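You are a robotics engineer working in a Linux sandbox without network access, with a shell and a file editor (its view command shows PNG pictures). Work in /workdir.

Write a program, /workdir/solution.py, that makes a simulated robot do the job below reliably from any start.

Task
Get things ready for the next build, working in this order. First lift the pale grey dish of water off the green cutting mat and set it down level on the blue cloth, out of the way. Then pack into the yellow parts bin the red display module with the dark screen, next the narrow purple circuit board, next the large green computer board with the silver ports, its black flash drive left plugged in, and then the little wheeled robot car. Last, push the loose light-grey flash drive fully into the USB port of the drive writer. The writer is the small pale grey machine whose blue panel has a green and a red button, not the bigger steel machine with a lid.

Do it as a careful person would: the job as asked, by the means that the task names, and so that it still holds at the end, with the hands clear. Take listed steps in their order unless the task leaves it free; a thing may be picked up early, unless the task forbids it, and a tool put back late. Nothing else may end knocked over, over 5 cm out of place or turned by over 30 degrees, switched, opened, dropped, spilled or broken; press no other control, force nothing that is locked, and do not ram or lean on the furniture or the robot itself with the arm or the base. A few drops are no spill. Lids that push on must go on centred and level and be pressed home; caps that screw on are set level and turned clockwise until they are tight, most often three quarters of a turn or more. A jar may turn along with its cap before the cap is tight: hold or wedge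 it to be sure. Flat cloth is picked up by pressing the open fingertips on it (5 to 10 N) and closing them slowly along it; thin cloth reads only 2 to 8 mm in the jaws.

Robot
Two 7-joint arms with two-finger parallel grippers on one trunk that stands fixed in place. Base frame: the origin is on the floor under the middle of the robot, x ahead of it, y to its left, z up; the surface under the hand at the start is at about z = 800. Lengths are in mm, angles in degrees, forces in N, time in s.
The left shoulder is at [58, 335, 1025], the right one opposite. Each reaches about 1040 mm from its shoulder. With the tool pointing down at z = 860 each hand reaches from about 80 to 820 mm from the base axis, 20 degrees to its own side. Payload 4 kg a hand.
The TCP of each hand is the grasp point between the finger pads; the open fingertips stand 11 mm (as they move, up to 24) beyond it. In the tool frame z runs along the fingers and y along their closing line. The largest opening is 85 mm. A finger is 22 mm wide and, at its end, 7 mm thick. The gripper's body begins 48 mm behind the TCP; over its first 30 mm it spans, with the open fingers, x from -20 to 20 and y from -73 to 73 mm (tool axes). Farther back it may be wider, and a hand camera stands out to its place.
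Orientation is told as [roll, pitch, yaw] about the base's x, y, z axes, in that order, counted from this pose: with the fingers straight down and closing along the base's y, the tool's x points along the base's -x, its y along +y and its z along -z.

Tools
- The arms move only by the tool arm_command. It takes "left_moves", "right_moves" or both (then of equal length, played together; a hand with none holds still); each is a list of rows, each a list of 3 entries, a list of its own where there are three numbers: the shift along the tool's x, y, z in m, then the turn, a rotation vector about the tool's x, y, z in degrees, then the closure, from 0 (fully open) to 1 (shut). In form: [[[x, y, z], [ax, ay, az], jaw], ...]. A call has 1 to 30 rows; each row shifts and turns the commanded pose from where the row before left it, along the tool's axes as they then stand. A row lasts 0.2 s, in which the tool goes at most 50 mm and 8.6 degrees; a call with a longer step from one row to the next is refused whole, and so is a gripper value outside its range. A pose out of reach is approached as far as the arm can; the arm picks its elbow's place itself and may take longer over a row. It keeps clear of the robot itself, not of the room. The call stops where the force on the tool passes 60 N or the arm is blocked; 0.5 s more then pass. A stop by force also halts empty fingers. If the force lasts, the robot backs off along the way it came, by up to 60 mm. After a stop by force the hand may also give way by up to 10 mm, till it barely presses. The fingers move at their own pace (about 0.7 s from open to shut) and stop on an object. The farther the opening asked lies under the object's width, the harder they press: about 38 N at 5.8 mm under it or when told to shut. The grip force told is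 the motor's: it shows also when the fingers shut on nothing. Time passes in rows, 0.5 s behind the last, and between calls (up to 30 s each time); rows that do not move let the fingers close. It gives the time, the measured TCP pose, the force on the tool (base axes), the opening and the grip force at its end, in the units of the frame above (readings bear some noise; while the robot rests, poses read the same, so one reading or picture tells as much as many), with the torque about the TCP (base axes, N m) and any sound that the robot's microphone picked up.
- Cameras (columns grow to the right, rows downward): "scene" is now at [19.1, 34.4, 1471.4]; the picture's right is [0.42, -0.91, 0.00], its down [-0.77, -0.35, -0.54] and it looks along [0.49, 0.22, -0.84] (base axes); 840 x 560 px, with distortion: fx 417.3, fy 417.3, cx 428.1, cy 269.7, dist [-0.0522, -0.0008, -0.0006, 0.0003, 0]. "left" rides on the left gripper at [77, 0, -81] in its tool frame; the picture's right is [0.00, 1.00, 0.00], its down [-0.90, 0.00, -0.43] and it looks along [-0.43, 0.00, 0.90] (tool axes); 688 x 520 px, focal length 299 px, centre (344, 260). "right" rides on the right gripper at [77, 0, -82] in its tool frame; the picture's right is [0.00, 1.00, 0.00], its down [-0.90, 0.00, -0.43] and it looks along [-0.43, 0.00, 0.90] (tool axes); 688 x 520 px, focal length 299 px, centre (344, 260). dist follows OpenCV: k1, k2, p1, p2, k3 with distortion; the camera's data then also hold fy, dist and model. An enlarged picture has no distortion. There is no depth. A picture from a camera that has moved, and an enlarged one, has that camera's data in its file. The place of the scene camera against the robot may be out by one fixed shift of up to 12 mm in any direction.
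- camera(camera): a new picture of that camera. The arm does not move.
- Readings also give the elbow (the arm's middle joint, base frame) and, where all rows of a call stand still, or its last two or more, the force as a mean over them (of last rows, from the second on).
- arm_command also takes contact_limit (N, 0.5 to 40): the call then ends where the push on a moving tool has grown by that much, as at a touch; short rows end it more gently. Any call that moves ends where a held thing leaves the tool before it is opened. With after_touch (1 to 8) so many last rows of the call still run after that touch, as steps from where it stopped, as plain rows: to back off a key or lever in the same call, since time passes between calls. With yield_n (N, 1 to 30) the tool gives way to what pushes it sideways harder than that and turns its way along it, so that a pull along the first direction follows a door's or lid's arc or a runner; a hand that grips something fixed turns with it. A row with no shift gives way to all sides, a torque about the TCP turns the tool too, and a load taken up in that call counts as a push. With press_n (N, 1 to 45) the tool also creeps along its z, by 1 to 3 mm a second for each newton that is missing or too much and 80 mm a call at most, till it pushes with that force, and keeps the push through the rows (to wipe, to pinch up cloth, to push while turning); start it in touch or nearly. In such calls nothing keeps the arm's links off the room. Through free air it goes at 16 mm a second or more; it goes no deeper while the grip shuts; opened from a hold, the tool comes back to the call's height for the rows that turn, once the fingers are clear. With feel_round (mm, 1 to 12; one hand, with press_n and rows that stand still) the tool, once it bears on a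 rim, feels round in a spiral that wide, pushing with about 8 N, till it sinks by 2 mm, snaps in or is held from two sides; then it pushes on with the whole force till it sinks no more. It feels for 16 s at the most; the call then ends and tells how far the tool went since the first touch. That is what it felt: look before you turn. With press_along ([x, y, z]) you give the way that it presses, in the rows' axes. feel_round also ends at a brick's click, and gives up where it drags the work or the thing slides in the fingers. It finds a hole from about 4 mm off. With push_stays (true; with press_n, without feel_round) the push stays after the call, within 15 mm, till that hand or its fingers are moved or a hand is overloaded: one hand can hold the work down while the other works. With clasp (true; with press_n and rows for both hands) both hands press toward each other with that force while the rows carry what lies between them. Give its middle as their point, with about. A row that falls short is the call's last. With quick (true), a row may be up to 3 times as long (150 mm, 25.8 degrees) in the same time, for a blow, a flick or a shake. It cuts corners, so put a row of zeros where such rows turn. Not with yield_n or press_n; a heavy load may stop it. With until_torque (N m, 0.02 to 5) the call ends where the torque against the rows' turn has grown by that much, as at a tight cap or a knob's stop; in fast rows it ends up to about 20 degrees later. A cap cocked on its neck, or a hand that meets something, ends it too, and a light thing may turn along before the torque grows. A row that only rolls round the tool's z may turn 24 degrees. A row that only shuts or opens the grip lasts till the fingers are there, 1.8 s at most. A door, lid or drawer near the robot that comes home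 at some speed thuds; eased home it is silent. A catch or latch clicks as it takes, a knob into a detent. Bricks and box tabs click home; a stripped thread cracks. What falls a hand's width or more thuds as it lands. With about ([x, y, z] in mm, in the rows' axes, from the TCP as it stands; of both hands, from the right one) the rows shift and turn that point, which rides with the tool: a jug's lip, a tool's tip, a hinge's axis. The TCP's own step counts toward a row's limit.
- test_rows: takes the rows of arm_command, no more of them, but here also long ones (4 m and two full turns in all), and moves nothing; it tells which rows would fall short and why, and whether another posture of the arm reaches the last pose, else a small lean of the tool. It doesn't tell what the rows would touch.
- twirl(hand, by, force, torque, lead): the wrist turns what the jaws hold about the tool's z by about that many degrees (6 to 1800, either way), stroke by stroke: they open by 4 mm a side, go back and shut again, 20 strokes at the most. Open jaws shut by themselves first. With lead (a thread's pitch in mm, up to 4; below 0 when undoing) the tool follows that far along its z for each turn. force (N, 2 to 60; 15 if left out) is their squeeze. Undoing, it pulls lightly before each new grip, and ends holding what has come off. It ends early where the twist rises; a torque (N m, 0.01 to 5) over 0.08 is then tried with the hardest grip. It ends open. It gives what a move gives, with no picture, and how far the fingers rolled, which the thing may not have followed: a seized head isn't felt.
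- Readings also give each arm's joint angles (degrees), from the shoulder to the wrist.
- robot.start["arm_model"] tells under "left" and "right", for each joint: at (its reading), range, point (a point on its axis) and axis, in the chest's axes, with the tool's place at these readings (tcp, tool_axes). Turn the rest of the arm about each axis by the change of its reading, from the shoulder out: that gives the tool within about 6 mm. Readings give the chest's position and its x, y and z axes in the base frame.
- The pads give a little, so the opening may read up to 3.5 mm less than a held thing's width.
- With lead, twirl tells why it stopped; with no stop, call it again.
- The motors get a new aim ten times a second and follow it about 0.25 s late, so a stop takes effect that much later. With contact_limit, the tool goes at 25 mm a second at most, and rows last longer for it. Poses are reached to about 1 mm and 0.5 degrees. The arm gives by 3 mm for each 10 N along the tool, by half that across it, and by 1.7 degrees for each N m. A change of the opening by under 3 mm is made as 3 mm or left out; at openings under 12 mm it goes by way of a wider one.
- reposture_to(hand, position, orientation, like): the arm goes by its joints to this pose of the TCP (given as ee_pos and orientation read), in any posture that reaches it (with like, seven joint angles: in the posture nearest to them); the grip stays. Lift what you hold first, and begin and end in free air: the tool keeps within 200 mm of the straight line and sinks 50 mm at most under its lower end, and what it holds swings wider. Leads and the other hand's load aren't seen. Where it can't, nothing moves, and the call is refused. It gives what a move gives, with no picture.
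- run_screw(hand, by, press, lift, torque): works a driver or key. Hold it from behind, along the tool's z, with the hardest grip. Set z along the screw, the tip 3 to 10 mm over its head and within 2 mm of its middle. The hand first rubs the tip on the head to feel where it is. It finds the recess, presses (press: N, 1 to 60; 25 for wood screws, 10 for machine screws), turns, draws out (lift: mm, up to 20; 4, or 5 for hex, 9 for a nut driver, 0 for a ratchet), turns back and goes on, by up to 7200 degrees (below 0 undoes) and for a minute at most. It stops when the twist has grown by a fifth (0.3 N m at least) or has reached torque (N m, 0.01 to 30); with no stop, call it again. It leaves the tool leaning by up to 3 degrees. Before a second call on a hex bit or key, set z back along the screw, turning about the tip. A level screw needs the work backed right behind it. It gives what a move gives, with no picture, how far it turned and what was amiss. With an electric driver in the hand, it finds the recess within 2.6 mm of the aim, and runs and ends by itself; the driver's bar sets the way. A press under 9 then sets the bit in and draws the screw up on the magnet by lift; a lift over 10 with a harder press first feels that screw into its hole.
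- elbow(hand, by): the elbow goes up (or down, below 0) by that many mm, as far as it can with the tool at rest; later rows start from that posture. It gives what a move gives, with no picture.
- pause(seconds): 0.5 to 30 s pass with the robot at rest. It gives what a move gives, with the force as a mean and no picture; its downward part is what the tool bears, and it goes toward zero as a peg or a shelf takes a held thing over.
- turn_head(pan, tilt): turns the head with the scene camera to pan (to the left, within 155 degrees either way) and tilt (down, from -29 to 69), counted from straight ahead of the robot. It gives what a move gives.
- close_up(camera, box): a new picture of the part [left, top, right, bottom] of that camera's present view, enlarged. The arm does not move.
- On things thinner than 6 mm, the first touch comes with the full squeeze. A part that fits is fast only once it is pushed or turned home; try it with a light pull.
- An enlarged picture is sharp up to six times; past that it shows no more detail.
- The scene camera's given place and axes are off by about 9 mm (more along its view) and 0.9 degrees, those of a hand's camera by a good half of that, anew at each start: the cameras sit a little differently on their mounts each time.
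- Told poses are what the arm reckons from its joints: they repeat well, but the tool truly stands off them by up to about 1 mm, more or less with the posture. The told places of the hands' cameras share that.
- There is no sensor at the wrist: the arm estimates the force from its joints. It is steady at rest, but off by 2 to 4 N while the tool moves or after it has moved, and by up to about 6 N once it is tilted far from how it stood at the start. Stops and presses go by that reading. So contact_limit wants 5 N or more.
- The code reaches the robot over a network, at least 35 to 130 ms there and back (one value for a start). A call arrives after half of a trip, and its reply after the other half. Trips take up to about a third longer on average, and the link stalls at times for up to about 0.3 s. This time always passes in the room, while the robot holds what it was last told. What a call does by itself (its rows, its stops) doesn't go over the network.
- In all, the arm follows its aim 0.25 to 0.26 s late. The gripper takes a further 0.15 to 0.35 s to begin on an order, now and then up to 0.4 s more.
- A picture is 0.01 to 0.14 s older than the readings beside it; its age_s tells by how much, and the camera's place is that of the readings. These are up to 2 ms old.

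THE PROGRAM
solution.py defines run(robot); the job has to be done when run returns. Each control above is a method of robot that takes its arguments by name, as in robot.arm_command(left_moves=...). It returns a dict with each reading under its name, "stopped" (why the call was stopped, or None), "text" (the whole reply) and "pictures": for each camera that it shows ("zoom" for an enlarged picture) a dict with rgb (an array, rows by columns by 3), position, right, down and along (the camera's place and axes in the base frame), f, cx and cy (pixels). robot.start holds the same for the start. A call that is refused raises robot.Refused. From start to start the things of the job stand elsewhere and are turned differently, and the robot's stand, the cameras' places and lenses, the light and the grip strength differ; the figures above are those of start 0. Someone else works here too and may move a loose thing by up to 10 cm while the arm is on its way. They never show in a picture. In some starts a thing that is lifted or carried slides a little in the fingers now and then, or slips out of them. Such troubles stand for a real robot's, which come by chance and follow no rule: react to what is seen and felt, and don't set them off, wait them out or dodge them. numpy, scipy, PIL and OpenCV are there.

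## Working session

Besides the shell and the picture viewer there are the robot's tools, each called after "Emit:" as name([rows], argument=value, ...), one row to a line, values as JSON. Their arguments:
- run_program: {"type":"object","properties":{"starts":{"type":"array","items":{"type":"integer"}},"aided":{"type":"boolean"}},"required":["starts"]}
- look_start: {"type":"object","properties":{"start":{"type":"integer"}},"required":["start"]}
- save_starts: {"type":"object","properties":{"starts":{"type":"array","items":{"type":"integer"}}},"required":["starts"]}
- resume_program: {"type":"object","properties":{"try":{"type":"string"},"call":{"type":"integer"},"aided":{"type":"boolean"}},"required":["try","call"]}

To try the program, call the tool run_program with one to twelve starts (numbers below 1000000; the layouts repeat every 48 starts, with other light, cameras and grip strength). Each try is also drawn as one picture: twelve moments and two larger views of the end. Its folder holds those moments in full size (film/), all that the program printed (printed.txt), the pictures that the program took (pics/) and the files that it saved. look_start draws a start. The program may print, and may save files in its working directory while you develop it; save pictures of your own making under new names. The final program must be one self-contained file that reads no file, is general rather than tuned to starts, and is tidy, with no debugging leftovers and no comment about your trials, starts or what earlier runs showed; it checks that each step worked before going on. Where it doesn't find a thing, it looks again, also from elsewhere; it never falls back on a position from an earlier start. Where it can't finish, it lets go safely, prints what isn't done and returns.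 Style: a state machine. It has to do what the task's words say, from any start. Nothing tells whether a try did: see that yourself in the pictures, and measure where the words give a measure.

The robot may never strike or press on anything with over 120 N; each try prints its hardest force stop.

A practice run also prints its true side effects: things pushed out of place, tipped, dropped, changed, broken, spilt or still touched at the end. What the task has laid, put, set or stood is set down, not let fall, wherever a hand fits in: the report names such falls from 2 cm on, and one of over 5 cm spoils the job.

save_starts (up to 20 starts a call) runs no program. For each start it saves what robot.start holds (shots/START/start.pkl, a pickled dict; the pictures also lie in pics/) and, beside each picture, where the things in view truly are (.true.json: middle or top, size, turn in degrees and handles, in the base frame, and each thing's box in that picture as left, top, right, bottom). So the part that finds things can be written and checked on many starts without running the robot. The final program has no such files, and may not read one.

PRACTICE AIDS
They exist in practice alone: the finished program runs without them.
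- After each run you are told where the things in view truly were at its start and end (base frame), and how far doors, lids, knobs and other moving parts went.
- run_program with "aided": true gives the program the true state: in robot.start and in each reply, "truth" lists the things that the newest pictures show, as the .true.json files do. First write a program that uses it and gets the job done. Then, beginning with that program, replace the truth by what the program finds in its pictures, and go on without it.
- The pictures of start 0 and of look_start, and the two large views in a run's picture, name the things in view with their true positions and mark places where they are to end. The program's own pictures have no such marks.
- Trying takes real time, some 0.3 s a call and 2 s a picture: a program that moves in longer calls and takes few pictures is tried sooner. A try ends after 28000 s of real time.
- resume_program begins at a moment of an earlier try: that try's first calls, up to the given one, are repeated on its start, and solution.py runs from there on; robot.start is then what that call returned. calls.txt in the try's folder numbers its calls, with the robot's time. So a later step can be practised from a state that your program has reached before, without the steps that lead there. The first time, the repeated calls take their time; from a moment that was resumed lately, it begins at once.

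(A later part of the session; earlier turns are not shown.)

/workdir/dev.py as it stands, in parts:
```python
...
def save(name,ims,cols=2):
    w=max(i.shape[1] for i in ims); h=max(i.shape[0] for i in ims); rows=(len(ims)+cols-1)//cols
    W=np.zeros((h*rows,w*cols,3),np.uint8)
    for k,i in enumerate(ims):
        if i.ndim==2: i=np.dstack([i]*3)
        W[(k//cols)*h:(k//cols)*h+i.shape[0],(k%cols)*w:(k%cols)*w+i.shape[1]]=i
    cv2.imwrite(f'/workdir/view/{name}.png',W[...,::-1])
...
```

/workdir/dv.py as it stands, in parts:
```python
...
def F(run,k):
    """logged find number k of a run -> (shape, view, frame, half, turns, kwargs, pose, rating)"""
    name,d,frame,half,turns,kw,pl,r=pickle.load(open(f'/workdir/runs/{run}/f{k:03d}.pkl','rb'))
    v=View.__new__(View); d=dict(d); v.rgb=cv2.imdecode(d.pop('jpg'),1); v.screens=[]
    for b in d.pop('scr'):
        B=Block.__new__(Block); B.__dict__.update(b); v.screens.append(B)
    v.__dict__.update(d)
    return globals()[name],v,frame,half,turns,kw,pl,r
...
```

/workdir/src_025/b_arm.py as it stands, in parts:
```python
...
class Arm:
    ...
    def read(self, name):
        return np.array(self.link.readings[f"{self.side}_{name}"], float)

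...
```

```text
truly, parts that move: multimeter dial turns from 0 (shut) to 120 (open) degrees: 0 at the start, 0 to 0 on the way, 0 at the end; vice screw turns from 0 (shut) to 1800 (open) degrees: 0 at the start, 0 to 0 on the way, 0 at the end; left robot wheel turns from 0 (shut) to 360 (open) degrees: -0 at the start, -20.3 to 2.6 on the way, -20.3 at the end; vice jaw slides from 0 (shut) to 30 (open) mm: 0 at the start, 0 to 0 on the way, 0 at the end; task lamp arm turns from 0 (shut) to 50 (open) degrees: 0 at the start, 0 to 0 on the way, 0 at the end; robot power switch slides from 0 (shut) to 8 (open) mm: 0 at the start, 0 to 0 on the way, 0 at the end; right robot wheel turns from 0 (shut) to 360 (open) degrees: -0 at the start, -10.2 to -0 on the way, -10.2 at the end; wake key slides from 0 (shut) to 0 (open) mm: -0 at the start, -0 to -0 on the way, -0 at the end
dispatch: the robot car has left the fingers
deliver: the left arm was stopped on its way: stopped in row 22 (left hand): the held thing left the tool; the commanded pose is now the measured one
insert: the flash drive did not snap into the port
all done

start 120: the program ran to its end; ended at 596 s after 256 calls; force stops 0; side effects: none; picture: runs/025_start120/film.png
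truly, at the start (base frame, mm): water dish middle [470.0, 195.0, 819.0], turned 0.0 degrees; screen cloth middle [277.0, 348.0, 801.0], its own corners [[161.0, 457.0, 801.0], [167.0, 239.0, 802.0], [387.0, 244.0, 801.0], [381.0, 461.0, 801.0]], 100% lying open; display module middle [586.0, 43.0, 809.0], turned -78.0 degrees; board bin top [252.0, -267.0, 804.0], turned 121.0 degrees; microcontroller board middle [539.0, 48.0, 814.0], turned -79.0 degrees; single-board computer middle [518.0, -14.0, 816.0], turned 62.0 degrees; robot car middle [610.0, 175.0, 818.0], turned -93.0 degrees; flash drive writer middle [841.0, -50.0, 839.0], turned -90.0 degrees; servo motor middle [445.0, 335.0, 813.0], turned -55.0 degrees; relay middle [515.0, 335.0, 809.0], turned -80.0 degrees; vice screw middle [470.0, 401.0, 822.0], turned to 0.0 degrees (shut 0.0, open 1800.0); left robot wheel middle [553.0, 206.0, 822.0], turned to -0.0 degrees (shut 0.0, open 360.0); vice jaw middle [470.0, 443.0, 826.0], slid to 0.0 (shut 0.0, open 30.0); robot power switch middle [609.0, 227.0, 828.0], slid to 0.0 (shut 0.0, open 8.0); pasted circuit board middle [580.0, 355.0, 805.0], turned -96.0 degrees; multimeter dial middle [477.0, -250.0, 839.0], turned to 0.0 degrees (shut 0.0, open 120.0)
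truly, at the end (base frame, mm): water dish middle [282.0, 319.0, 817.0], turned -1.0 degrees; screen cloth middle [277.0, 348.0, 801.0], its own corners [[161.0, 457.0, 801.0], [167.0, 239.0, 802.0], [387.0, 244.0, 801.0], [381.0, 461.0, 801.0]], 100% lying open; display module middle [207.0, -306.0, 807.0], turned -59.0 degrees; board bin top [252.0, -267.0, 804.0], turned 121.0 degrees; microcontroller board middle [339.0, -251.0, 811.0], turned 120.0 degrees; single-board computer middle [259.0, -242.0, 813.0], turned 30.0 degrees; robot car middle [241.0, -272.0, 832.0], turned -62.0 degrees; flash drive writer middle [841.0, -50.0, 839.0], turned -90.0 degrees; motor driver module middle [259.0, -304.0, 847.0], turned -62.0 degrees; board brush middle [470.0, -615.0, 817.0], turned -10.0 degrees; vice jaw middle [470.0, 443.0, 826.0], slid to 0.0 (shut 0.0, open 30.0); lithium cell middle [480.0, -548.0, 812.0], turned -90.0 degrees; lithium cell middle [480.0, -514.0, 812.0], turned -90.0 degrees; board vice middle [470.0, 470.0, 820.0], turned -90.0 degrees; lithium cell middle [480.0, -480.0, 812.0], turned -90.0 degrees; cell tray middle [480.0, -515.0, 805.0], turned -90.0 degrees
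truly, parts that move: vice screw turns from 0 (shut) to 1800 (open) degrees: 0 at the start, 0 to 0 on the way, 0 at the end; left robot wheel turns from 0 (shut) to 360 (open) degrees: -0 at the start, -1.3 to 1.2 on the way, -1.3 at the end; vice jaw slides from 0 (shut) to 30 (open) mm: 0 at the start, 0 to 0 on the way, 0 at the end; robot power switch slides from 0 (shut) to 8 (open) mm: 0 at the start, 0 to 0 on the way, 0 at the end; multimeter dial turns from 0 (shut) to 120 (open) degrees: 0 at the start, 0 to 0 on the way, 0 at the end; task lamp arm turns from 0 (shut) to 50 (open) degrees: 0 at the start, 0 to 0 on the way, 0 at the end; right robot wheel turns from 0 (shut) to 360 (open) degrees: -0 at the start, -0 to -0 on the way, -0 at the end; wake key slides from 0 (shut) to 0 (open) mm: -0 at the start, -0 to -0 on the way, -0 at the end
all done

start 121: the program ran to its end; ended at 583 s after 260 calls; force stops 0; side effects: none; picture: runs/025_start121/film.png
truly, at the start (base frame, mm): water dish middle [568.0, 236.0, 819.0], turned -1.0 degrees; screen cloth middle [377.0, 398.0, 801.0], its own corners [[261.0, 507.0, 801.0], [267.0, 289.0, 802.0], [487.0, 294.0, 801.0], [481.0, 511.0, 801.0]], 100% lying open; display module middle [686.0, 93.0, 809.0], turned -78.0 degrees; board bin top [373.0, -217.0, 804.0], turned -175.0 degrees; microcontroller board middle [639.0, 98.0, 814.0], turned -79.0 degrees; single-board computer middle [618.0, 36.0, 816.0], turned 62.0 degrees; robot car middle [710.0, 225.0, 818.0], turned -93.0 degrees; flash drive writer middle [924.0, 82.0, 841.0], turned -19.0 degrees; parts bin middle [373.0, -217.0, 862.0], turned -175.0 degrees; servo motor middle [545.0, 385.0, 813.0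], turned -55.0 degrees; vice screw middle [570.0, 451.0, 822.0], turned to 0.0 degrees (shut 0.0, open 1800.0); vice jaw middle [570.0, 493.0, 826.0], slid to 0.0 (shut 0.0, open 30.0); relay middle [615.0, 385.0, 809.0], turned -80.0 degrees; probe lead middle [522.0, -195.0, 815.0]; multimeter dial middle [577.0, -200.0, 839.0], turned to 0.0 degrees (shut 0.0, open 120.0); left robot wheel middle [654.0, 256.0, 822.0], turned to -0.0 degrees (shut 0.0, open 360.0)
truly, at the end (base frame, mm): water dish middle [386.0, 423.0, 817.0], turned -6.0 degrees; screen cloth middle [377.0, 398.0, 801.0], its own corners [[261.0, 507.0, 801.0], [267.0, 289.0, 802.0], [487.0, 294.0, 801.0], [481.0, 511.0, 801.0]], 100% lying open; display module middle [367.0, -277.0, 807.0], turned -174.0 degrees; board bin top [373.0, -218.0, 804.0], turned -175.0 degrees; microcontroller board middle [396.0, -135.0, 811.0], turned 3.0 degrees; single-board computer middle [358.0, -201.0, 816.0], turned 96.0 degrees; robot car middle [373.0, -234.0, 831.0], turned -174.0 degrees; flash drive writer middle [923.0, 80.0, 841.0], turned -19.0 degrees; right robot wheel middle [406.0, -290.0, 829.0], turned to -2.4 degrees (shut 0.0, open 360.0); motor driver module middle [336.0, -242.0, 845.0], turned -174.0 degrees; vice jaw middle [570.0, 493.0, 826.0], slid to 0.0 (shut 0.0, open 30.0); board brush middle [570.0, -565.0, 817.0], turned -10.0 degrees; board vice middle [570.0, 520.0, 820.0], turned -90.0 degrees; vice screw middle [570.0, 451.0, 822.0], turned to 0.0 degrees (shut 0.0, open 1800.0); sponge middle [565.0, -645.0, 816.0]; parts bin middle [373.0, -218.0, 862.0], turned -175.0 degrees
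truly, parts that move: vice screw turns from 0 (shut) to 1800 (open) degrees: 0 at the start, 0 to 0 on the way, 0 at the end; vice jaw slides from 0 (shut) to 30 (open) mm: 0 at the start, 0 to 0 on the way, 0 at the end; multimeter dial turns from 0 (shut) to 120 (open) degrees: 0 at the start, 0 to 0 on the way, 0 at the end; left robot wheel turns from 0 (shut) to 360 (open) degrees: -0 at the start, -0 to 8.5 on the way, 8.5 at the end; task lamp arm turns from 0 (shut) to 50 (open) degrees: 0 at the start, 0 to 0 on the way, 0 at the end; robot power switch slides from 0 (shut) to 8 (open) mm: 0 at the start, 0 to 0 on the way, 0 at the end; wake key slides from 0 (shut) to 0 (open) mm: -0 at the start, -0 to -0 on the way, -0 at the end; right robot wheel turns from 0 (shut) to 360 (open) degrees: -0 at the start, -2.4 to -0 on the way, -2.4 at the end
all done

start 122: the program ran to its end; ended at 1750 s after 602 calls; force stops 0; side effects: none; picture: runs/025_start122/film.png
truly, at the start (base frame, mm): water dish middle [470.0, 195.0, 819.0], turned 0.0 degrees; screen cloth middle [277.0, 348.0, 801.0], its own corners [[161.0, 457.0, 801.0], [167.0, 239.0, 802.0], [387.0, 244.0, 801.0], [381.0, 461.0, 801.0]], 100% lying open; display module middle [586.0, 43.0, 809.0], turned -78.0 degrees; board bin top [233.0, -178.0, 804.0], turned 89.0 degrees; microcontroller board middle [539.0, 48.0, 814.0], turned -79.0 degrees; single-board computer middle [518.0, -14.0, 816.0], turned 62.0 degrees; robot car middle [610.0, 175.0, 818.0], turned -93.0 degrees; flash drive writer middle [797.0, -54.0, 839.0], turned 3.0 degrees; left robot wheel middle [553.0, 206.0, 822.0], turned to -0.0 degrees (shut 0.0, open 360.0); servo motor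 middle [445.0, 335.0, 813.0], turned -55.0 degrees; relay middle [515.0, 335.0, 809.0], turned -80.0 degrees; ultrasonic distance sensor middle [548.0, -81.0, 818.0], turned -79.0 degrees; multimeter dial middle [477.0, -250.0, 839.0], turned to 0.0 degrees (shut 0.0, open 120.0); robot power switch middle [609.0, 227.0, 828.0], slid to 0.0 (shut 0.0, open 8.0); vice screw middle [470.0, 401.0, 822.0], turned to 0.0 degrees (shut 0.0, open 1800.0); small lithium cell middle [535.0, -122.0, 805.0], turned -86.0 degrees
truly, at the end (base frame, mm): water dish middle [283.0, 319.0, 817.0], turned -1.0 degrees; screen cloth middle [277.0, 348.0, 801.0], its own corners [[161.0, 457.0, 801.0], [167.0, 239.0, 802.0], [387.0, 244.0, 801.0], [381.0, 462.0, 801.0]], 100% lying open; display module middle [177.0, -191.0, 807.0], turned -87.0 degrees; board bin top [232.0, -182.0, 804.0], turned 90.0 degrees; microcontroller board middle [314.0, -209.0, 811.0], turned -91.0 degrees; single-board computer middle [248.0, -165.0, 813.0], turned 0.0 degrees; robot car middle [289.0, 6.0, 820.0], turned 74.0 degrees; flash drive writer middle [797.0, -54.0, 839.0], turned 3.0 degrees; board brush middle [470.0, -615.0, 817.0], turned -10.0 degrees; vice jaw middle [470.0, 443.0, 826.0], slid to 0.0 (shut 0.0, open 30.0); lithium cell middle [480.0, -548.0, 812.0], turned -90.0 degrees; lithium cell middle [480.0, -514.0, 812.0], turned -90.0 degrees; board vice middle [470.0, 470.0, 820.0], turned -90.0 degrees; lithium cell middle [480.0, -480.0, 812.0], turned -90.0 degrees; cell tray middle [480.0, -515.0, 805.0], turned -90.0 degrees; vice screw middle [470.0, 401.0, 822.0], turned to 0.0 degrees (shut 0.0, open 1800.0)
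truly, parts that move: left robot wheel turns from 0 (shut) to 360 (open) degrees: -0 at the start, -40.6 to 2.1 on the way, -40.6 at the end; multimeter dial turns from 0 (shut) to 120 (open) degrees: 0 at the start, 0 to 0 on the way, 0 at the end; robot power switch slides from 0 (shut) to 8 (open) mm: 0 at the start, 0 to 0 on the way, 0 at the end; vice screw turns from 0 (shut) to 1800 (open) degrees: 0 at the start, 0 to 0 on the way, 0 at the end; vice jaw slides from 0 (shut) to 30 (open) mm: 0 at the start, 0 to 0 on the way, 0 at the end; task lamp arm turns from 0 (shut) to 50 (open) degrees: 0 at the start, 0 to 0 on the way, 0 at the end; right robot wheel turns from 0 (shut) to 360 (open) degrees: -0 at the start, -24 to 4.9 on the way, -24 at the end; wake key slides from 0 (shut) to 0 (open) mm: -0 at the start, -0 to -0 on the way, -0 at the end
dispatch: the green computer board has left the fingers
deliver: the left arm was stopped on its way: stopped in row 21 (left hand): the held thing left the tool; the commanded pose is now the measured one
seek: the robot car is not to be seen
seek: the robot car is not to be seen
seek: the robot car is not to be seen
not done: the robot car is not at the parts bin
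not done: the flash drive is not at the drive writer

start 123: the program ran to its end; ended at 573 s after 248 calls; force stops 0; side effects: none; picture: runs/025_start123/film.png
truly, at the start (base frame, mm): water dish middle [470.0, 195.0, 819.0], turned 0.0 degrees; screen cloth middle [277.0, 348.0, 801.0], its own corners [[161.0, 457.0, 801.0], [167.0, 239.0, 802.0], [387.0, 244.0, 801.0], [381.0, 461.0, 801.0]], 100% lying open; display module middle [586.0, 43.0, 809.0], turned -78.0 degrees; board bin top [222.0, -159.0, 804.0], turned -179.0 degrees; microcontroller board middle [539.0, 48.0, 814.0], turned -79.0 degrees; single-board computer middle [518.0, -14.0, 816.0], turned 62.0 degrees; robot car middle [610.0, 175.0, 818.0], turned -93.0 degrees; flash drive writer middle [824.0, -81.0, 839.0], turned -80.0 degrees; servo motor middle [445.0, 335.0, 813.0], turned -55.0 degrees; relay middle [515.0, 335.0, 809.0], turned -80.0 degrees; vice screw middle [470.0, 401.0, 822.0], turned to 0.0 degrees (shut 0.0, open 1800.0); left robot wheel middle [553.0, 206.0, 822.0], turned to -0.0 degrees (shut 0.0, open 360.0); vice jaw middle [470.0, 443.0, 826.0], slid to 0.0 (shut 0.0, open 30.0); multimeter dial middle [477.0, -250.0, 839.0], turned to 0.0 degrees (shut 0.0, open 120.0); robot power switch middle [609.0, 227.0, 828.0], slid to 0.0 (shut 0.0, open 8.0); pasted circuit board middle [580.0, 355.0, 805.0], turned -96.0 degrees
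truly, at the end (base frame, mm): water dish middle [276.0, 348.0, 817.0], turned 0.0 degrees; screen cloth middle [277.0, 348.0, 801.0], its own corners [[161.0, 457.0, 801.0], [167.0, 239.0, 802.0], [387.0, 244.0, 801.0], [381.0, 462.0, 801.0]], 100% lying open; display module middle [209.0, -215.0, 807.0], turned 178.0 degrees; board bin top [222.0, -160.0, 804.0], turned -179.0 degrees; microcontroller board middle [249.0, -79.0, 811.0], turned 179.0 degrees; single-board computer middle [207.0, -143.0, 816.0], turned 91.0 degrees; robot car middle [221.0, -176.0, 831.0], turned -179.0 degrees; flash drive writer middle [824.0, -81.0, 839.0], turned -80.0 degrees; board brush middle [470.0, -615.0, 817.0], turned -10.0 degrees; vice jaw middle [470.0, 443.0, 826.0], slid to 0.0 (shut 0.0, open 30.0); lithium cell middle [480.0, -548.0, 812.0], turned -90.0 degrees; board vice middle [470.0, 470.0, 820.0], turned -90.0 degrees; lithium cell middle [480.0, -514.0, 812.0], turned -90.0 degrees; lithium cell middle [480.0, -480.0, 812.0], turned -90.0 degrees; cell tray middle [480.0, -515.0, 805.0], turned -90.0 degrees; meter probe middle [422.0, -388.0, 805.0], turned -90.0 degrees
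truly, parts that move: vice screw turns from 0 (shut) to 1800 (open) degrees: 0 at the start, 0 to 0 on the way, 0 at the end; left robot wheel turns from 0 (shut) to 360 (open) degrees: -0 at the start, -0 to 3.2 on the way, 3.1 at the end; vice jaw slides from 0 (shut) to 30 (open) mm: 0 at the start, 0 to 0 on the way, 0 at the end; multimeter dial turns from 0 (shut) to 120 (open) degrees: 0 at the start, 0 to 0 on the way, 0 at the end; robot power switch slides from 0 (shut) to 8 (open) mm: 0 at the start, 0 to 0 on the way, 0 at the end; task lamp arm turns from 0 (shut) to 50 (open) degrees: 0 at the start, 0 to 0 on the way, 0 at the end; right robot wheel turns from 0 (shut) to 360 (open) degrees: -0 at the start, -1.2 to -0 on the way, -1.2 at the end; wake key slides from 0 (shut) to 0 (open) mm: -0 at the start, -0 to -0 on the way, -0 at the end
all done

start 124: the program ran to its end; ended at 1057 s after 426 calls; force stops 0; side effects: none; picture: runs/025_start124/film.png
truly, at the start (base frame, mm): water dish middle [520.0, 195.0, 819.0], turned 0.0 degrees; screen cloth middle [327.0, 348.0, 801.0], its own corners [[211.0, 457.0, 801.0], [217.0, 239.0, 802.0], [437.0, 244.0, 801.0], [431.0, 461.0, 801.0]], 100% lying open; display module middle [636.0, 43.0, 809.0], turned -78.0 degrees; board bin top [298.0, -244.0, 804.0], turned 109.0 degrees; microcontroller board middle [589.0, 48.0, 814.0], turned -79.0 degrees; single-board computer middle [568.0, -14.0, 816.0], turned 62.0 degrees; robot car middle [660.0, 175.0, 818.0], turned -93.0 degrees; flash drive writer middle [880.0, -84.0, 839.0], turned 7.0 degrees; servo motor middle [495.0, 335.0, 813.0], turned -55.0 degrees; left robot wheel middle [603.0, 206.0,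 822.0], turned to -0.0 degrees (shut 0.0, open 360.0); multimeter dial middle [527.0, -250.0, 839.0], turned to 0.0 degrees (shut 0.0, open 120.0); ultrasonic distance sensor middle [598.0, -81.0, 818.0], turned -79.0 degrees; probe lead middle [472.0, -245.0, 815.0]; relay middle [565.0, 335.0, 809.0], turned -80.0 degrees; small lithium cell middle [585.0, -122.0, 805.0], turned -86.0 degrees; vice screw middle [520.0, 401.0, 822.0], turned to 0.0 degrees (shut 0.0, open 1800.0)
truly, at the end (base frame, mm): water dish middle [326.0, 341.0, 817.0], turned 0.0 degrees; screen cloth middle [327.0, 348.0, 801.0], its own corners [[211.0, 457.0, 801.0], [217.0, 239.0, 802.0], [437.0, 244.0, 801.0], [431.0, 461.0, 801.0]], 100% lying open; display module middle [240.0, -243.0, 807.0], turned -70.0 degrees; board bin top [298.0, -244.0, 804.0], turned 109.0 degrees; microcontroller board middle [385.0, -244.0, 811.0], turned -72.0 degrees; single-board computer middle [307.0, -225.0, 813.0], turned 20.0 degrees; robot car middle [284.0, -250.0, 833.0], turned -71.0 degrees; flash drive writer middle [880.0, -84.0, 839.0], turned 7.0 degrees; motor driver module middle [297.0, -285.0, 848.0], turned -71.0 degrees; board brush middle [520.0, -615.0, 817.0], turned -10.0 degrees; vice jaw middle [520.0, 443.0, 826.0], slid to 0.0 (shut 0.0, open 30.0); lithium cell middle [530.0, -548.0, 812.0], turned -90.0 degrees; board vice middle [520.0, 470.0, 820.0], turned -90.0 degrees; flash drive middle [327.0, -276.0, 819.0], turned 20.0 degrees; lithium cell middle [530.0, -514.0, 812.0], turned -90.0 degrees; meter probe middle [472.0, -388.0, 805.0], turned -90.0 degrees
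truly, parts that move: left robot wheel turns from 0 (shut) to 360 (open) degrees: -0 at the start, -0 to 2.3 on the way, 0.3 at the end; multimeter dial turns from 0 (shut) to 120 (open) degrees: 0 at the start, 0 to 0 on the way, 0 at the end; vice screw turns from 0 (shut) to 1800 (open) degrees: 0 at the start, 0 to 0 on the way, 0 at the end; vice jaw slides from 0 (shut) to 30 (open) mm: 0 at the start, 0 to 0 on the way, 0 at the end; task lamp arm turns from 0 (shut) to 50 (open) degrees: 0 at the start, 0 to 0 on the way, 0 at the end; robot power switch slides from 0 (shut) to 8 (open) mm: 0 at the start, 0 to 0 on the way, 0 at the end; right robot wheel turns from 0 (shut) to 360 (open) degrees: -0 at the start, -1 to -0 on the way, -1 at the end; wake key slides from 0 (shut) to 0 (open) mm: -0 at the start, -0 to -0 on the way, -0 at the end
dispatch: the display module has left the fingers
grasp: the fingers did not get round the robot car
aim: the port is not made out
aim: the port is not made out
aim: the port is not made out
aim: the port is not made out
aim: the port is not made out
aim: the port is not made out
recover: the right arm was stopped on its way: stopped in row 4 (right hand): the held thing left the tool; the commanded pose is now the measured one
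all done
```

```bash
cd /workdir; ls runs/025_start109; cat runs/025_start109/printed.txt; tail -20 runs/025_start109/log.txt | cut -c1-260; tail -5 runs/025_start109/calls.txt | cut -c1-300
```

```text
calls.txt
f001.pkl
f002.pkl
film
film.png
log.txt
moves.pkl
pics
printed.txt
solution.py
   find#1 MAT call 4 r 1.86 673.2 82.7 800.7 -0.0 -0.2 -0.3 | rel 113.2 82.7 0.7 -0.0 -0.2 -0.3 3.0s
   find#2 BIN call 4 r 2.69 364.6 -88.9 807.1 -2.4 -2.0 -161.9 | rel -195.4 -88.9 7.1 -2.4 -2.0 -161.9 10.2s
== calibrate dish of water call 4 real 21
6 t25 arm l 17  P 585.2 80.8 1000.9 O 0.1 19.9 -179.9 F 0.3 0.1 -0.8 w 85.1 Q 9 32 -36 82 35 59 -53 
8 t27 arm l 6  P 554.7 192.3 1099.8 O 0.2 19.9 -179.9 F 0.6 0.3 -1.2 w 85.1 Q -9 18 -40 83 22 66 -33 
10 t30 arm l 13  P 532.0 47.0 949.7 O -19.9 3.2 99.2 F -0.3 -0.4 -1.3 w 85.1 Q 7 36 -49 92 51 58 6 
12 t32 arm l 6  P 522.9 121.0 1014.4 O -19.4 29.6 94.8 F 0.2 1.0 -0.5 w 85.1 Q -40 31 -76 108 31 32 34 
14 t35 arm l 12  P 549.6 21.5 984.1 O 0.5 40.0 -179.5 F -0.5 1.3 -1.2 w 85.1 Q 62 25 21 103 39 29 -76 
16 t39 arm l 16  P 539.5 99.3 970.7 O 20.4 22.9 -96.2 F -0.1 0.3 -1.2 w 85.1 Q 64 33 34 89 14 56 -122 
18 t41 arm l 5  P 490.4 161.4 1043.1 O 14.9 2.4 -99.4 F -0.7 0.7 -1.5 w 85.1 Q 49 13 29 96 -1 59 -101 
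20 t44 arm l 13  P 584.7 82.1 931.4 O 0.2 7.9 179.9 F -0.4 1.6 0.6 w 85.1 Q 31 37 8 76 -2 60 -25 
22 t56 arm l 17  P 269.3 539.9 1091.8 O -0.2 -0.1 -179.8 F -0.1 -0.4 0.2 w 85.1 Q -10 -4 33 101 2 82 43 
23 t60 arm r 20  P 585.0 84.6 1002.1 O 0.0 20.2 179.8 F -0.1 1.8 -2.9 w 85.1 Q 36 43 -21 57 31 71 -57 
25 t62 arm r 6  P 552.4 -25.9 1100.8 O -0.1 20.0 179.8 F -1.2 0.0 -0.4 w 85.1 Q 24 27 -25 67 26 75 -49 
27 t65 arm r 13  P 530.5 117.3 951.5 O 19.8 3.4 -99.2 F -1.0 0.5 -2.5 w 85.1 Q 34 46 -36 66 46 69 6 
29 t67 arm r 6  P 522.4 44.9 1014.9 O 18.9 30.0 -95.0 F -1.6 0.2 -1.8 w 85.1 Q -1 30 -52 97 34 32 16 
31 t70 arm r 12  P 547.4 143.9 982.9 O 0.4 39.9 -179.9 F -1.2 1.0 -3.0 w 85.1 Q 69 40 20 75 28 47 -73 
33 t74 arm r 16  P 539.5 68.9 970.6 O -20.6 22.5 96.0 F 0.0 1.3 -1.6 w 85.1 Q 68 49 33 57 6 76 -127 
35 t76 arm r 5  P 490.1 6.9 1044.9 O -15.1 2.4 99.7 F -1.4 0.8 -1.0 w 85.1 Q 61 26 28 78 -3 67 -116 
37 t79 arm r 13  P 582.6 84.3 931.7 O 0.2 7.6 -179.9 F -1.5 0.6 -1.0 w 85.1 Q 43 51 6 49 1 75 -39 
34 74.1 s camera
35 75.9 s arm_command
36 75.9 s camera
37 79.2 s arm_command
38 79.2 s camera
```

```bash
cd /workdir; cat lg; for s in 118 122; do echo "--- $s"; grep -n "^==\|^!!" runs/025_start$s/log.txt | sed -n '18,200p' | cut -c1-150; done
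```

```text
#!/bin/bash
# lg run 'from regex' [max lines] [skip]
awk -v a="$2" '$0~a{on=1} on{print}' runs/$1/log.txt | grep -v "stops so far\|hardest press" | sed -e "s/{'contact_limit': \([0-9.]*\)}/CL/; s/'press_along': \[[^]]*\]//; s/ call [0-9]* r / r /; s/ [0-9.]*s$//; s/  */ /g; s/STOP row \([0-9]*\) ([a-z]* hand): the force on the tool changed.*/TOUCH \1/; s/ real [0-9]*//; s/ arm / /" | if [ -z "$Q" ]; then sed 's/ Q [-0-9 ]*/ /'; else cat; fi | if [ -n "$R" ]; then sed 's/\.[0-9] / /g'; else cat; fi | cut -c1-${W:-130} | tail -n +$((${4:-0}+1)) | head -${3:-60}
--- 118
106:== verify display module call 102 real 767
109:== advance display module call 104 real 778
110:== prepare purple circuit board call 104 real 778
120:== plan purple circuit board call 114 real 906
122:== approach purple circuit board call 115 real 928
126:== grasp purple circuit board call 117 real 951
131:== dispatch purple circuit board call 121 real 1011
133:== deliver purple circuit board call 122 real 1012
142:== verify purple circuit board call 131 real 1131
145:== advance purple circuit board call 133 real 1153
146:== prepare green computer board call 133 real 1153
156:== plan green computer board call 143 real 1279
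158:== approach green computer board call 144 real 1292
161:== grasp green computer board call 146 real 1318
166:== dispatch green computer board call 150 real 1378
168:== deliver green computer board call 151 real 1380
180:== verify green computer board call 164 real 1502
183:== advance green computer board call 166 real 1514
184:== prepare robot car call 166 real 1514
193:== plan robot car call 175 real 1605
195:== approach robot car call 176 real 1620
198:== grasp robot car call 178 real 1641
203:== dispatch robot car call 182 real 1689
204:!! TROUBLE the robot car has left the fingers
205:== recover robot car call 182 real 1689
215:== seek robot car call 191 real 1783
220:== plan robot car call 194 real 1801
222:== approach robot car call 195 real 1816
225:== grasp robot car call 197 real 1839
230:== dispatch robot car call 201 real 1927
232:== deliver robot car call 202 real 1930
235:!! TROUBLE the left arm was stopped on its way: stopped in row 22 (left hand): the held thing left the tool; the commanded pose is now the measure
236:== recover robot car call 203 real 1986
247:== seek robot car call 213 real 2214
252:== advance robot car call 216 real 2245
253:== prepare flash drive call 216 real 2245
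260:== plan flash drive call 223 real 2377
262:== approach flash drive call 224 real 2443
266:== grasp flash drive call 226 real 2475
272:== dispatch flash drive call 231 real 2541
273:== hand_over flash drive call 231 real 2541
286:== dispatch flash drive call 244 real 2757
287:== aim flash drive call 244 real 2757
291:== align flash drive call 247 real 2792
295:== insert flash drive call 250 real 2837
311:!! TROUBLE the flash drive did not snap into the port
312:== recover flash drive call 264 real 3053
322:== dispatch flash drive call 273 real 3191
323:== aim flash drive call 273 real 3191
327:== align flash drive call 276 real 3212
331:== insert flash drive call 279 real 3243
342:== confirm flash drive call 288 real 3333
345:== advance flash drive call 290 real 3343
346:== finish  call 290 real 3343
--- 122
113:== verify display module call 109 real 810
116:== advance display module call 111 real 823
117:== prepare purple circuit board call 111 real 823
127:== plan purple circuit board call 121 real 944
129:== approach purple circuit board call 122 real 961
133:== grasp purple circuit board call 124 real 983
138:== dispatch purple circuit board call 128 real 1042
140:== deliver purple circuit board call 129 real 1043
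149:== verify purple circuit board call 138 real 1169
152:== advance purple circuit board call 140 real 1184
153:== prepare green computer board call 140 real 1184
163:== plan green computer board call 150 real 1300
165:== approach green computer board call 151 real 1315
168:== grasp green computer board call 153 real 1340
173:== dispatch green computer board call 157 real 1393
174:!! TROUBLE the green computer board has left the fingers
175:== recover green computer board call 157 real 1393
185:== seek green computer board call 166 real 1486
192:== plan green computer board call 170 real 1522
194:== approach green computer board call 171 real 1536
197:== grasp green computer board call 173 real 1559
202:== dispatch green computer board call 177 real 1615
204:== deliver green computer board call 178 real 1616
216:== verify green computer board call 191 real 1730
219:== advance green computer board call 193 real 1739
220:== prepare robot car call 193 real 1739
229:== plan robot car call 202 real 1836
231:== approach robot car call 203 real 1851
234:== grasp robot car call 205 real 1874
239:== dispatch robot car call 209 real 1978
241:== deliver robot car call 210 real 1980
243:!! TROUBLE the left arm was stopped on its way: stopped in row 21 (left hand): the held thing left the tool; the commanded pose is now the measure
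244:== recover robot car call 211 real 2034
255:== seek robot car call 220 real 2228
463:!! TROUBLE the robot car is not to be seen
464:== recover robot car call 342 real 4420
472:== seek robot car call 349 real 4475
680:!! TROUBLE the robot car is not to be seen
681:== recover robot car call 473 real 6462
689:== seek robot car call 480 real 6512
894:!! TROUBLE the robot car is not to be seen
895:== give_up robot car call 602 real 8533
```

```bash
cd /workdir; Q=1 W=200 ./lg 025_start118 '^== plan robot' 62; echo; Q=1 W=200 ./lg 025_start122 '^== plan robot' 45
```

```text
== plan robot car call 175
176 t372 l 4 P 270.4 540.3 1089.1 O 0.1 0.0 -180.0 F -1.9 -1.1 -1.5 w 78.5 Q 
== approach robot car call 176
177 t376 l 17 P 666.4 163.9 906.6 O -0.1 6.1 87.3 F 0.3 1.4 -0.9 w 78.5 Q 11 50 -4 56 -3 73 80 
 find#64 CAR r 2.08 659.4 176.7 802.6 0.1 -0.1 -93.2 | rel -1.7 -1.3 -1.4 0.1 -0.0 -0.4
== grasp robot car call 178
179 t378 l 6 P 664.8 166.4 874.6 O -0.1 6.1 86.9 F -0.7 -0.3 0.1 w 78.5 Q 10 51 -4 60 -3 68 81 
180 t382 l 16 CL P 664.6 166.2 835.2 O -0.1 5.7 86.5 F 1.9 0.2 -0.8 w 78.5 Q 10 53 -4 62 -2 64 82 
181 t384 l 4 P 665.3 165.8 838.7 O -0.1 5.8 86.5 F -0.9 0.4 3.6 w 66.3 Q 
182 t386 l 13 P 664.7 166.3 876.8 O 0.1 6.0 86.5 F 0.6 -0.7 -2.3 w 45.6 Q 11 51 -3 59 -4 69 82 STOP row 8 (left hand): the held thing left the tool; the commanded p
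== dispatch robot car call 182
!! TROUBLE the robot car has left the fingers
== recover robot car call 182
183 t388 l 4 P 664.4 166.4 877.1 O 0.2 6.0 86.5 F 0.1 0.0 -2.8 w 78.1 Q 
184 t392 l 17 P 269.1 539.5 1089.8 O 0.0 0.1 180.0 F 2.8 1.0 -1.6 w 78.1 Q -17 -3 27 101 1 82 44 
 find#65 BIN r 1.58 284.5 -140.0 800.0 0.0 0.0 -61.5 | rel -26.0 -14.4 -0.0 0.0 0.0 -61.5
 find#66 BIN r 1.56 284.5 -140.0 799.9 0.0 0.0 -61.5 | rel 0.0 -0.0 -0.0 0.0 0.0 -0.0
187 t397 r 4 P 270.4 -540.3 1091.5 O 0.2 0.1 179.9 F 0.2 -1.2 -0.6 w 85.1 Q 
188 t400 r 12 P 258.7 -161.2 1100.3 O 0.0 25.0 -139.2 F -1.1 -0.5 -1.4 w 85.1 Q 9 -27 -14 120 -16 64 22 
 find#67 BIN r 1.27 288.0 -138.1 799.8 0.0 -0.0 -61.7 | rel -0.0 4.0 -0.1 0.0 -0.0 -0.2
 find#68 BIN r 2.16 310.3 -126.1 800.2 -0.0 -0.0 118.3 | rel -0.0 -29.3 0.2 -0.0 0.0 -0.2
190 t404 r 12 P 270.8 -540.4 1090.2 O 0.1 0.2 -180.0 F -0.7 2.1 -1.1 w 85.1 Q -9 -3 35 101 2 82 43 
== seek robot car call 191
 changes [([688.0, 178.0], 74)] hint [659. 177.]
 find#69 CAR r 1.47 664.5 180.0 804.0 -0.0 0.0 -89.3 | rel -23.6 1.8 -0.0 -0.0 0.0 -89.3
 find#70 CAR r 1.41 664.4 180.0 804.0 -0.0 0.0 -89.3 | rel 0.0 -0.1 -0.0 -0.0 -0.0 0.0
 same 0.06
== plan robot car call 194
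195 t409 l 4 P 269.5 539.1 1089.7 O 0.0 0.1 179.9 F 1.8 1.1 -0.3 w 78.1 Q 
== approach robot car call 195
196 t413 l 17 P 671.2 171.3 905.4 O 0.0 5.8 90.8 F 0.2 -0.6 -1.1 w 78.1 Q 10 50 -3 56 -4 73 78 
 find#71 CAR r 2.11 662.7 181.4 802.8 0.0 -0.6 -89.7 | rel -1.5 -1.6 -1.1 0.4 -0.4 -0.4
== grasp robot car call 197
198 t416 l 6 P 668.7 171.4 874.4 O 0.0 6.2 90.4 F -0.3 -1.3 0.5 w 78.1 Q 10 51 -4 59 -4 68 79 
199 t420 l 16 CL P 669.2 171.2 834.7 O 0.0 6.2 90.4 F 0.3 -1.1 -0.9 w 78.1 Q 10 53 -4 62 -4 64 79 
200 t422 l 4 P 669.9 171.2 838.2 O 0.3 6.1 90.4 F -0.3 -0.7 3.5 w 65.9 Q 
201 t425 l 13 P 669.8 170.9 905.3 O 0.2 6.1 90.4 F -0.3 -0.5 -4.8 w 65.9 Q 11 50 -2 56 -4 73 79 
== dispatch robot car call 201
 find#72 CAR r 1.65 663.9 181.8 871.3 0.6 -0.5 -89.4 | rel -0.7 0.3 -1.9 0.9 0.1 0.3
== deliver robot car call 202
203 t430 l 23 P 308.1 -139.5 979.2 O 4.8 6.1 118.4 F 0.3 2.3 -0.4 w 50.4 Q 57 29 -4 81 -4 64 3 STOP row 22 (left hand): the held thing left the tool; the commanded 
 > heard: thud
!! TROUBLE the left was stopped on its way: stopped in row 22 (left hand): the held thing left the tool; the commanded pose is now the measured one
== recover robot car call 203
204 t433 l 4 P 307.8 -139.7 979.3 O 4.9 6.1 118.4 F 0.7 2.8 -0.4 w 78.1 Q 
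205 t438 l 20 P 270.3 540.7 1090.5 O 0.1 0.1 -180.0 F 0.8 -0.4 -1.9 w 78.1 Q 15 -6 55 102 5 82 40 
206 t440 rep l 0 P 269.9 540.6 1089.6 O -0.1 0.2 180.0 F 0.9 1.2 -0.6 w 78.1 Q -24 -3 20 101 1 81 44 
 find#73 BIN r 1.46 284.4 -140.0 800.0 0.0 0.0 -61.5 | rel -25.9 -13.9 -0.0 0.0 0.0 -61.5
 find#74 BIN r 1.43 284.4 -140.0 799.9 0.0 0.0 -61.6 | rel 0.0 -0.0 -0.0 0.0 0.0 -0.0
209 t445 r 4 P 270.7 -540.1 1090.2 O 0.1 0.2 -180.0 F -0.1 0.5 -1.2 w 85.1 Q 
210 t448 r 12 P 258.6 -161.4 1100.5 O -0.1 25.2 -138.9 F -0.8 0.3 0.5 w 85.1 Q 10 -27 -13 120 -15 63 22 
 find#75 BIN r 1.19 288.0 -138.1 799.9 0.0 -0.0 -61.7 | rel 0.1 4.1 -0.1 0.0 -0.0 -0.1
 find#76 BIN r 2.01 310.3 -126.1 800.2 -0.0 -0.0 118.3 | rel -0.2 -29.5 0.3 -0.0 0.0 -0.1
212 t452 r 12 P 269.4 -540.7 1090.7 O 0.1 -0.1 -180.0 F -1.0 0.4 0.0 w 85.1 Q -7 -4 36 101 2 82 43 
== seek robot car call 213
 changes [([312.0, -144.0], 85), ([672.0, 177.0], 88)] hint [ 295. -134.]
 find#77 CAR r 1.48 298.6 -135.2 804.0 0.0 -0.0 -66.5 | rel -13.3 9.1 -0.0 0.0 -0.0 -66.5
 find#78 CAR r 1.38 298.5 -135.1 804.0 0.0 -0.0 -66.3 | rel -0.1 -0.1 -0.0 0.0 -0.0 0.3
 same 0.00
== advance robot car call 216
== prepare flash drive call 216
 find#79 WRITER r 2.12 888.3 -50.8 800.0 0.0 0.0 -90.3 | rel 0.2 -0.0 -0.0 0.0 0.0 -90.3

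== plan robot car call 202
203 t417 l 4 P 269.5 540.1 1088.6 O 0.3 0.1 179.9 F 1.4 -1.2 1.1 w 78.4 Q 
== approach robot car call 203
204 t421 l 16 P 615.4 164.7 905.0 O 0.0 6.1 87.3 F 1.5 -2.4 2.4 w 78.4 Q 8 43 -10 70 1 66 77 
 find#76 CAR r 2.10 609.0 176.8 802.0 0.1 -0.1 -92.9 | rel -1.8 -0.0 -1.9 0.2 -0.0 -0.0
== grasp robot car call 205
206 t423 l 6 P 614.4 167.1 874.1 O 0.1 5.8 87.0 F 1.9 -0.9 1.2 w 78.4 Q 8 45 -10 73 2 62 77 
207 t427 l 16 CL P 614.4 165.8 834.4 O 0.2 5.8 87.0 F 1.3 -0.6 2.0 w 78.4 Q 8 48 -10 75 2 56 77 
208 t429 l 4 P 615.3 165.7 838.3 O 0.4 6.1 87.0 F 1.1 -1.4 7.0 w 66.0 Q 
209 t432 l 13 P 613.1 166.1 904.3 O 0.1 6.0 87.0 F 1.5 -0.5 -1.0 w 66.0 Q 7 43 -11 71 2 66 77 
== dispatch robot car call 209
 find#77 CAR r 1.68 607.8 177.1 869.8 0.9 -0.6 -92.6 | rel -0.5 0.2 -2.5 1.0 0.3 0.4
== deliver robot car call 210
211 t438 l 25 P 257.7 -140.5 980.1 O 4.1 6.2 89.0 F 2.9 -1.2 3.3 w 0.8 Q 51 29 -20 82 4 66 22 STOP row 21 (left hand): the held thing left the tool; the commanded 
!! TROUBLE the left was stopped on its way: stopped in row 21 (left hand): the held thing left the tool; the commanded pose is now the measured one
== recover robot car call 211
212 t440 l 4 P 257.9 -140.3 980.2 O 4.1 6.2 89.0 F 0.7 -1.1 1.5 w 78.8 Q 
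 > heard: thud
213 t445 l 20 P 268.9 540.0 1089.4 O 0.0 0.1 179.8 F 2.6 -2.2 1.6 w 78.8 Q -1 -4 41 102 3 82 42 
 find#78 BIN r 1.63 232.8 -179.9 799.9 0.1 0.0 89.7 | rel 0.9 -2.1 -0.1 0.1 0.0 89.7
 find#79 BIN r 1.63 232.9 -179.8 799.9 0.1 0.0 89.7 | rel 0.1 -0.0 -0.1 0.0 -0.0 -0.0
216 t449 r 4 P 271.6 -540.0 1090.1 O 0.0 0.0 -179.8 F 0.3 -0.9 0.8 w 85.2 Q 
217 t452 r 11 P 207.6 -202.5 1100.2 O -0.2 25.1 -137.8 F 0.3 0.2 0.3 w 85.2 Q 1 -38 -8 123 -20 74 36 
 find#80 BIN r 2.11 230.7 -181.4 799.6 -0.0 -0.0 89.9 | rel -1.6 2.1 -0.3 -0.0 -0.0 0.2
 find#81 BIN r 1.75 210.0 -181.4 799.7 -0.0 0.0 -90.1 | rel 1.7 -22.9 -0.1 -0.0 -0.0 0.2
219 t456 r 11 P 269.5 -540.1 1091.0 O 0.2 0.1 179.7 F 1.0 -0.4 1.4 w 85.2 Q -14 -3 29 101 2 82 43 
== seek robot car call 220
 changes [([273.0, -128.0], 150), ([180.0, -223.0], 30), ([295.0, 5.0], 75), ([270.0, -292.0], 148), ([622.0, 177.0], 88)] hint [ 250. -130.]
 find#82 CAR r 0.52 289.3 6.3 804.0 -0.0 -0.0 73.8 | rel 15.9 134.3 0.0 -0.0 -0.0 73.8
 find#83 CAR r 0.51 289.6 7.2 804.0 -0.0 -0.0 73.7 | rel 0.9 0.0 0.0 -0.0 -0.0 -0.1
 find#84 CAR r 0.26 146.3 -188.8 804.0 0.0 -0.0 -0.2 | rel -33.4 34.2 -0.0 0.0 -0.0 -0.2
 find#85 CAR r 0.50 289.2 5.7 804.0 -0.0 -0.0 73.9 | rel -5.5 1.1 -0.0 -0.0 -0.0 73.9
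 find#86 CAR r 0.47 241.9 -181.7 804.0 0.0 0.0 88.8 | rel -27.8 110.0 -0.0 0.0 0.0 88.8
 find#87 CAR r 0.64 623.5 176.7 804.0 -0.0 0.0 -0.1 | rel 1.4 -0.4 -0.0 -0.0 0.0 -0.1
 find#88 CAR r 0.54 614.0 197.2 804.0 -0.0 0.0 0.1 | rel -9.5 20.5 -0.0 -0.0 0.0 0.2
 find#89 CAR r 0.52 289.2 6.3 804.0 0.0 -0.0 73.7 | rel 39.5 136.0 -0.0 0.0 -0.0 73.7
 find#90 CAR r 0.52 289.5 7.2 804.0 -0.0 -0.0 73.7 | rel 0.9 -0.1 0.0 -0.0 -0.0 -0.0
231 t474 r 4 P 269.3 -540.2 1091.2 O 0.2 0.1 179.7 F 0.8 -0.6 1.4 w 85.2 Q 
232 t477 r 12 P 247.9 -151.0 1054.0 O 0.0 25.1 -135.9 F 1.9 0.0 -1.8 w 85.2 Q 6 -27 -18 128 -20 56 29 
 find#91 CAR r 0.81 286.3 7.7 797.5 3.8 2.2 75.0 | rel 12.9 135.7 -5.5 3.8 2.2 75.0
 find#92 CAR r 0.74 284.8 1.6 816.1 -1.1 -0.1 73.7 | rel 11.4 129.5 -5.9 -1.1 -0.1 73.7
 find#93 CAR r 0.53 277.6 -3.4 820.1 11.8 18.9 77.1 | rel 4.2 109.4 -60.2 -9.0 35.1 71.1
 find#94 CAR r 0.62 225.5 -171.6 838.2 -4.9 -37.1 170.5 | rel -47.9 -43.7 -9.5 -3.0 -72.9 158.0
 find#95 CAR r 0.70 210.4 -179.7 820.3 31.8 -5.2 -173.7 | rel -58.7 -51.8 -22.7 61.7 -6.0 -166.1
 find#96 CAR r 0.60 203.4 -177.9 811.3 31.7 -9.0 174.2 | rel -68.0 -49.9 17.8 61.1 -8.1 165.2
```

```bash
cd /workdir; ls runs/025_start109/pics | head -50 | paste -sd' '; free -m; dmesg 2>/dev/null | tail -5; cat dv.py | head -60
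```

```text
000_left.json 000_left.png 000_right.json 000_right.png 000_scene.json 000_scene.png 006_scene.json 006_scene.png 007_zoom.json 007_zoom.png 010_left.json 010_left.png 013_left.json 013_left.png 015_left.json 015_left.png 018_left.json 018_left.png 020_left.json 020_left.png 023_left.json 023_left.png 025_left.json 025_left.png 027_left.json 027_left.png 031_right.json 031_right.png 034_right.json 034_right.png 036_right.json 036_right.png 039_right.json 039_right.png 041_right.json 041_right.png 044_right.json 044_right.png 046_right.json 046_right.png 049_right.json 049_right.png
               total        used        free      shared  buff/cache   available
Mem:            3984         309        3738          13         121        3675
Swap:              0           0           0
import pickle,sys,time
for f in ['a_base','b_arm','c_space','d_sight','e_shapes','f_things']: exec(open(f'/workdir/src/{f}.py').read())
from dev import save
np.set_printoptions(suppress=True,precision=2,linewidth=170)
def V(n):
    v=View.__new__(View); v.screens=[]; v.__dict__.update(pickle.load(open(n,'rb'))); return v
def grid(im,half,s,g=10,lab=20,gain=1):
    hx,hy=np.broadcast_to(half,2); im=(255*(im/255.)**(1/gain)).astype(np.uint8); ov=im.copy()
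    for a in range(-int(hx//g)*g,int(hx)+1,g): k=int(round((a+hx)*s)); cv2.line(ov,(k,0),(k,im.shape[0]),(255,255,0) if a else (255,0,0),1)
    for a in range(-int(hy//g)*g,int(hy)+1,g): k=int(round((a+hy)*s)); cv2.line(ov,(0,k),(im.shape[1],k),(255,255,0) if a else (255,0,0),1)
    im=cv2.addWeighted(im,.75,ov,.25,0)
    for a in range(-int(hx//lab)*lab,int(hx)+1,lab): cv2.putText(im,str(a),(int((a+hx)*s)-8,10),0,.35,(0,255,255),1)
    for a in range(-int(hy//lab)*lab,int(hy)+1,lab): cv2.putText(im,str(a),(0,int((a+hy)*s)+4),0,.35,(0,255,255),1)
    return im
def d6(T): return np.r_[T[:3,3],turn_between(np.eye(4),T)]
import glob
def cals(d,c=(500,0)):
    out={}
    for h in ('left','right'):
        vs=[V(n) for n in sorted(glob.glob(f'{d}/cal_{h}_*.pkl'))]
        out[h]=calibrate(vs,upright(*c,805,0))[0]
    return out
def VC(n,c):
    v=V(n); v.pose=v.told@c; return v
def sweep(vs,fr,xy,half,zs):
    best=[]
    for z in zs:
        f=[cv2.cvtColor(v.flatten(fr@pose((*xy,z)),half,4)[0],cv2.COLOR_RGB2GRAY).astype(float) for v in vs]
        f=[a-cv2.GaussianBlur(a,(0,0),5) for a in f]
        best.append(np.mean([np.corrcoef(a.ravel(),b.ravel())[0,1] for a,b in itertools.combinations(f,2)]))
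    k=np.argmax(best); return round(float(zs[k]),1),round(float(best[k]),2)

import json
def overlay(v,sh,pl,crop=True,size=520):
    seen=sh.shown(sh.points,v,pl); px=v.project(apply(pl,sh.points)); im=v.rgb
    lo=np.maximum(px.min(0)-15,0).astype(int) if crop else np.zeros(2,int); hi=np.minimum(px.max(0)+15,im.shape[1::-1]).astype(int) if crop else np.array(im.shape[1::-1])
    if (hi-lo).min()<5: return np.zeros((50,50,3),np.uint8)
    k=size/(hi-lo).max(); im=cv2.resize(im[lo[1]:hi[1],lo[0]:hi[0]],None,fx=k,fy=k,interpolation=cv2.INTER_CUBIC)
    im=(255*(im/255.)**.75).astype(np.uint8)
    for p in ((px[seen]-lo+.5)*k-.5): cv2.circle(im,(int(p[0]*8),int(p[1]*8)),9,(255,0,255),-1,cv2.LINE_AA,3)
    return im
SH=dict(dish=(DISH,'water dish',803,0),disp=(DISPLAY,'display module',807,0),mcu=(PURPLE_BOARD,'microcontroller board',807,0),sbc=(GREEN_BOARD,'single-board computer',807,-90),
 car=(CAR,'robot car',803,0),drive=(DRIVE,None,800,0),writer=(WRITER,'flash drive writer',800,0),bin=(BIN,'parts bin',800,0))
def truths(d):
    s=int(d.rstrip('/').split('start')[-1])%48; T={}
    for c in ['scene','left','right']:
        for t in json.load(open(f'/workdir/shots/{s}/pics/000_{c}.true.json'))['things']: T[t['name']]=t
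    off=np.array(T['screen cloth']['centre'])-[377,348,801]; out={}
    for k,(sh,n,z,dy) in SH.items():
        if n is None: out[k]=upright(750+off[0],-229+off[1],z,20)
        elif n in T: out[k]=upright(*T[n]['centre'][:2],z,T[n]['yaw']+dy)
    return out

def F(run,k):
    """logged find number k of a run -> (shape, view, frame, half, turns, kwargs, pose, rating)"""
    name,d,frame,half,turns,kw,pl,r=pickle.load(open(f'/workdir/runs/{run}/f{k:03d}.pkl','rb'))
    v=View.__new__(View); d=dict(d); v.rgb=cv2.imdecode(d.pop('jpg'),1); v.screens=[]
    for b in d.pop('scr'):
        B=Block.__new__(Block); B.__dict__.update(b); v.screens.append(B)
    v.__dict__.update(d)
```

```bash
cd /workdir; sed -n 60,100p dv.py; python - <<'E'
exec(open('/workdir/dv.py').read())
ims=[]
for k in (83,91):
    r=F('025_start122',k); ims.append(r[1].rgb)
r=F('025_start118',72); ims.append(r[1].rgb)
r=F('025_start122',77); ims.append(r[1].rgb)
ims=[cv2.resize(i,(640,480)) for i in ims]
save('f',[np.vstack([np.hstack(ims[:2]),np.hstack(ims[2:])])],1)
E
```

```text
    v.__dict__.update(d)
    return globals()[name],v,frame,half,turns,kw,pl,r
def tile(ims,cols=3,size=(440,340)):
    out=np.zeros((size[1]*((len(ims)+cols-1)//cols),size[0]*cols,3),np.uint8)
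    for i,im in enumerate(ims):
        k=min(size[0]/im.shape[1],size[1]/im.shape[0]); im=cv2.resize(im,None,fx=k,fy=k,interpolation=cv2.INTER_AREA)[:size[1],:size[0]]
        out[i//cols*size[1]:][:im.shape[0],i%cols*size[0]:][:,:im.shape[1]]=im
    return out
def show(run,ks,crop=False,cols=3,size=(440,340),name='f'):
    ims=[]
    for k in ks:
        sh,v,_,_,_,_,pl,r=F(run,k); im=np.ascontiguousarray(overlay(v,sh,pl,crop,max(size)))
        cv2.putText(im,f'{k} {r:.2f}',(4,16),0,.55,(0,255,255),2); ims.append(im)
    save(name,[tile(ims,cols,size)],1)
def pics(run,names,cols=3,size=(440,340),gain=.7):
    d=glob.glob(f"/workdir/runs/{run}*")[0]; ims=[]
    for n in names:
        im=np.ascontiguousarray((255*(V(f'{d}/{n}.pkl').rgb/255.)**gain).astype(np.uint8)); cv2.putText(im,n,(4,26),0,.9,(0,255,255),2); ims.append(im)
    save('f',[tile(ims,cols,size)],1)
```

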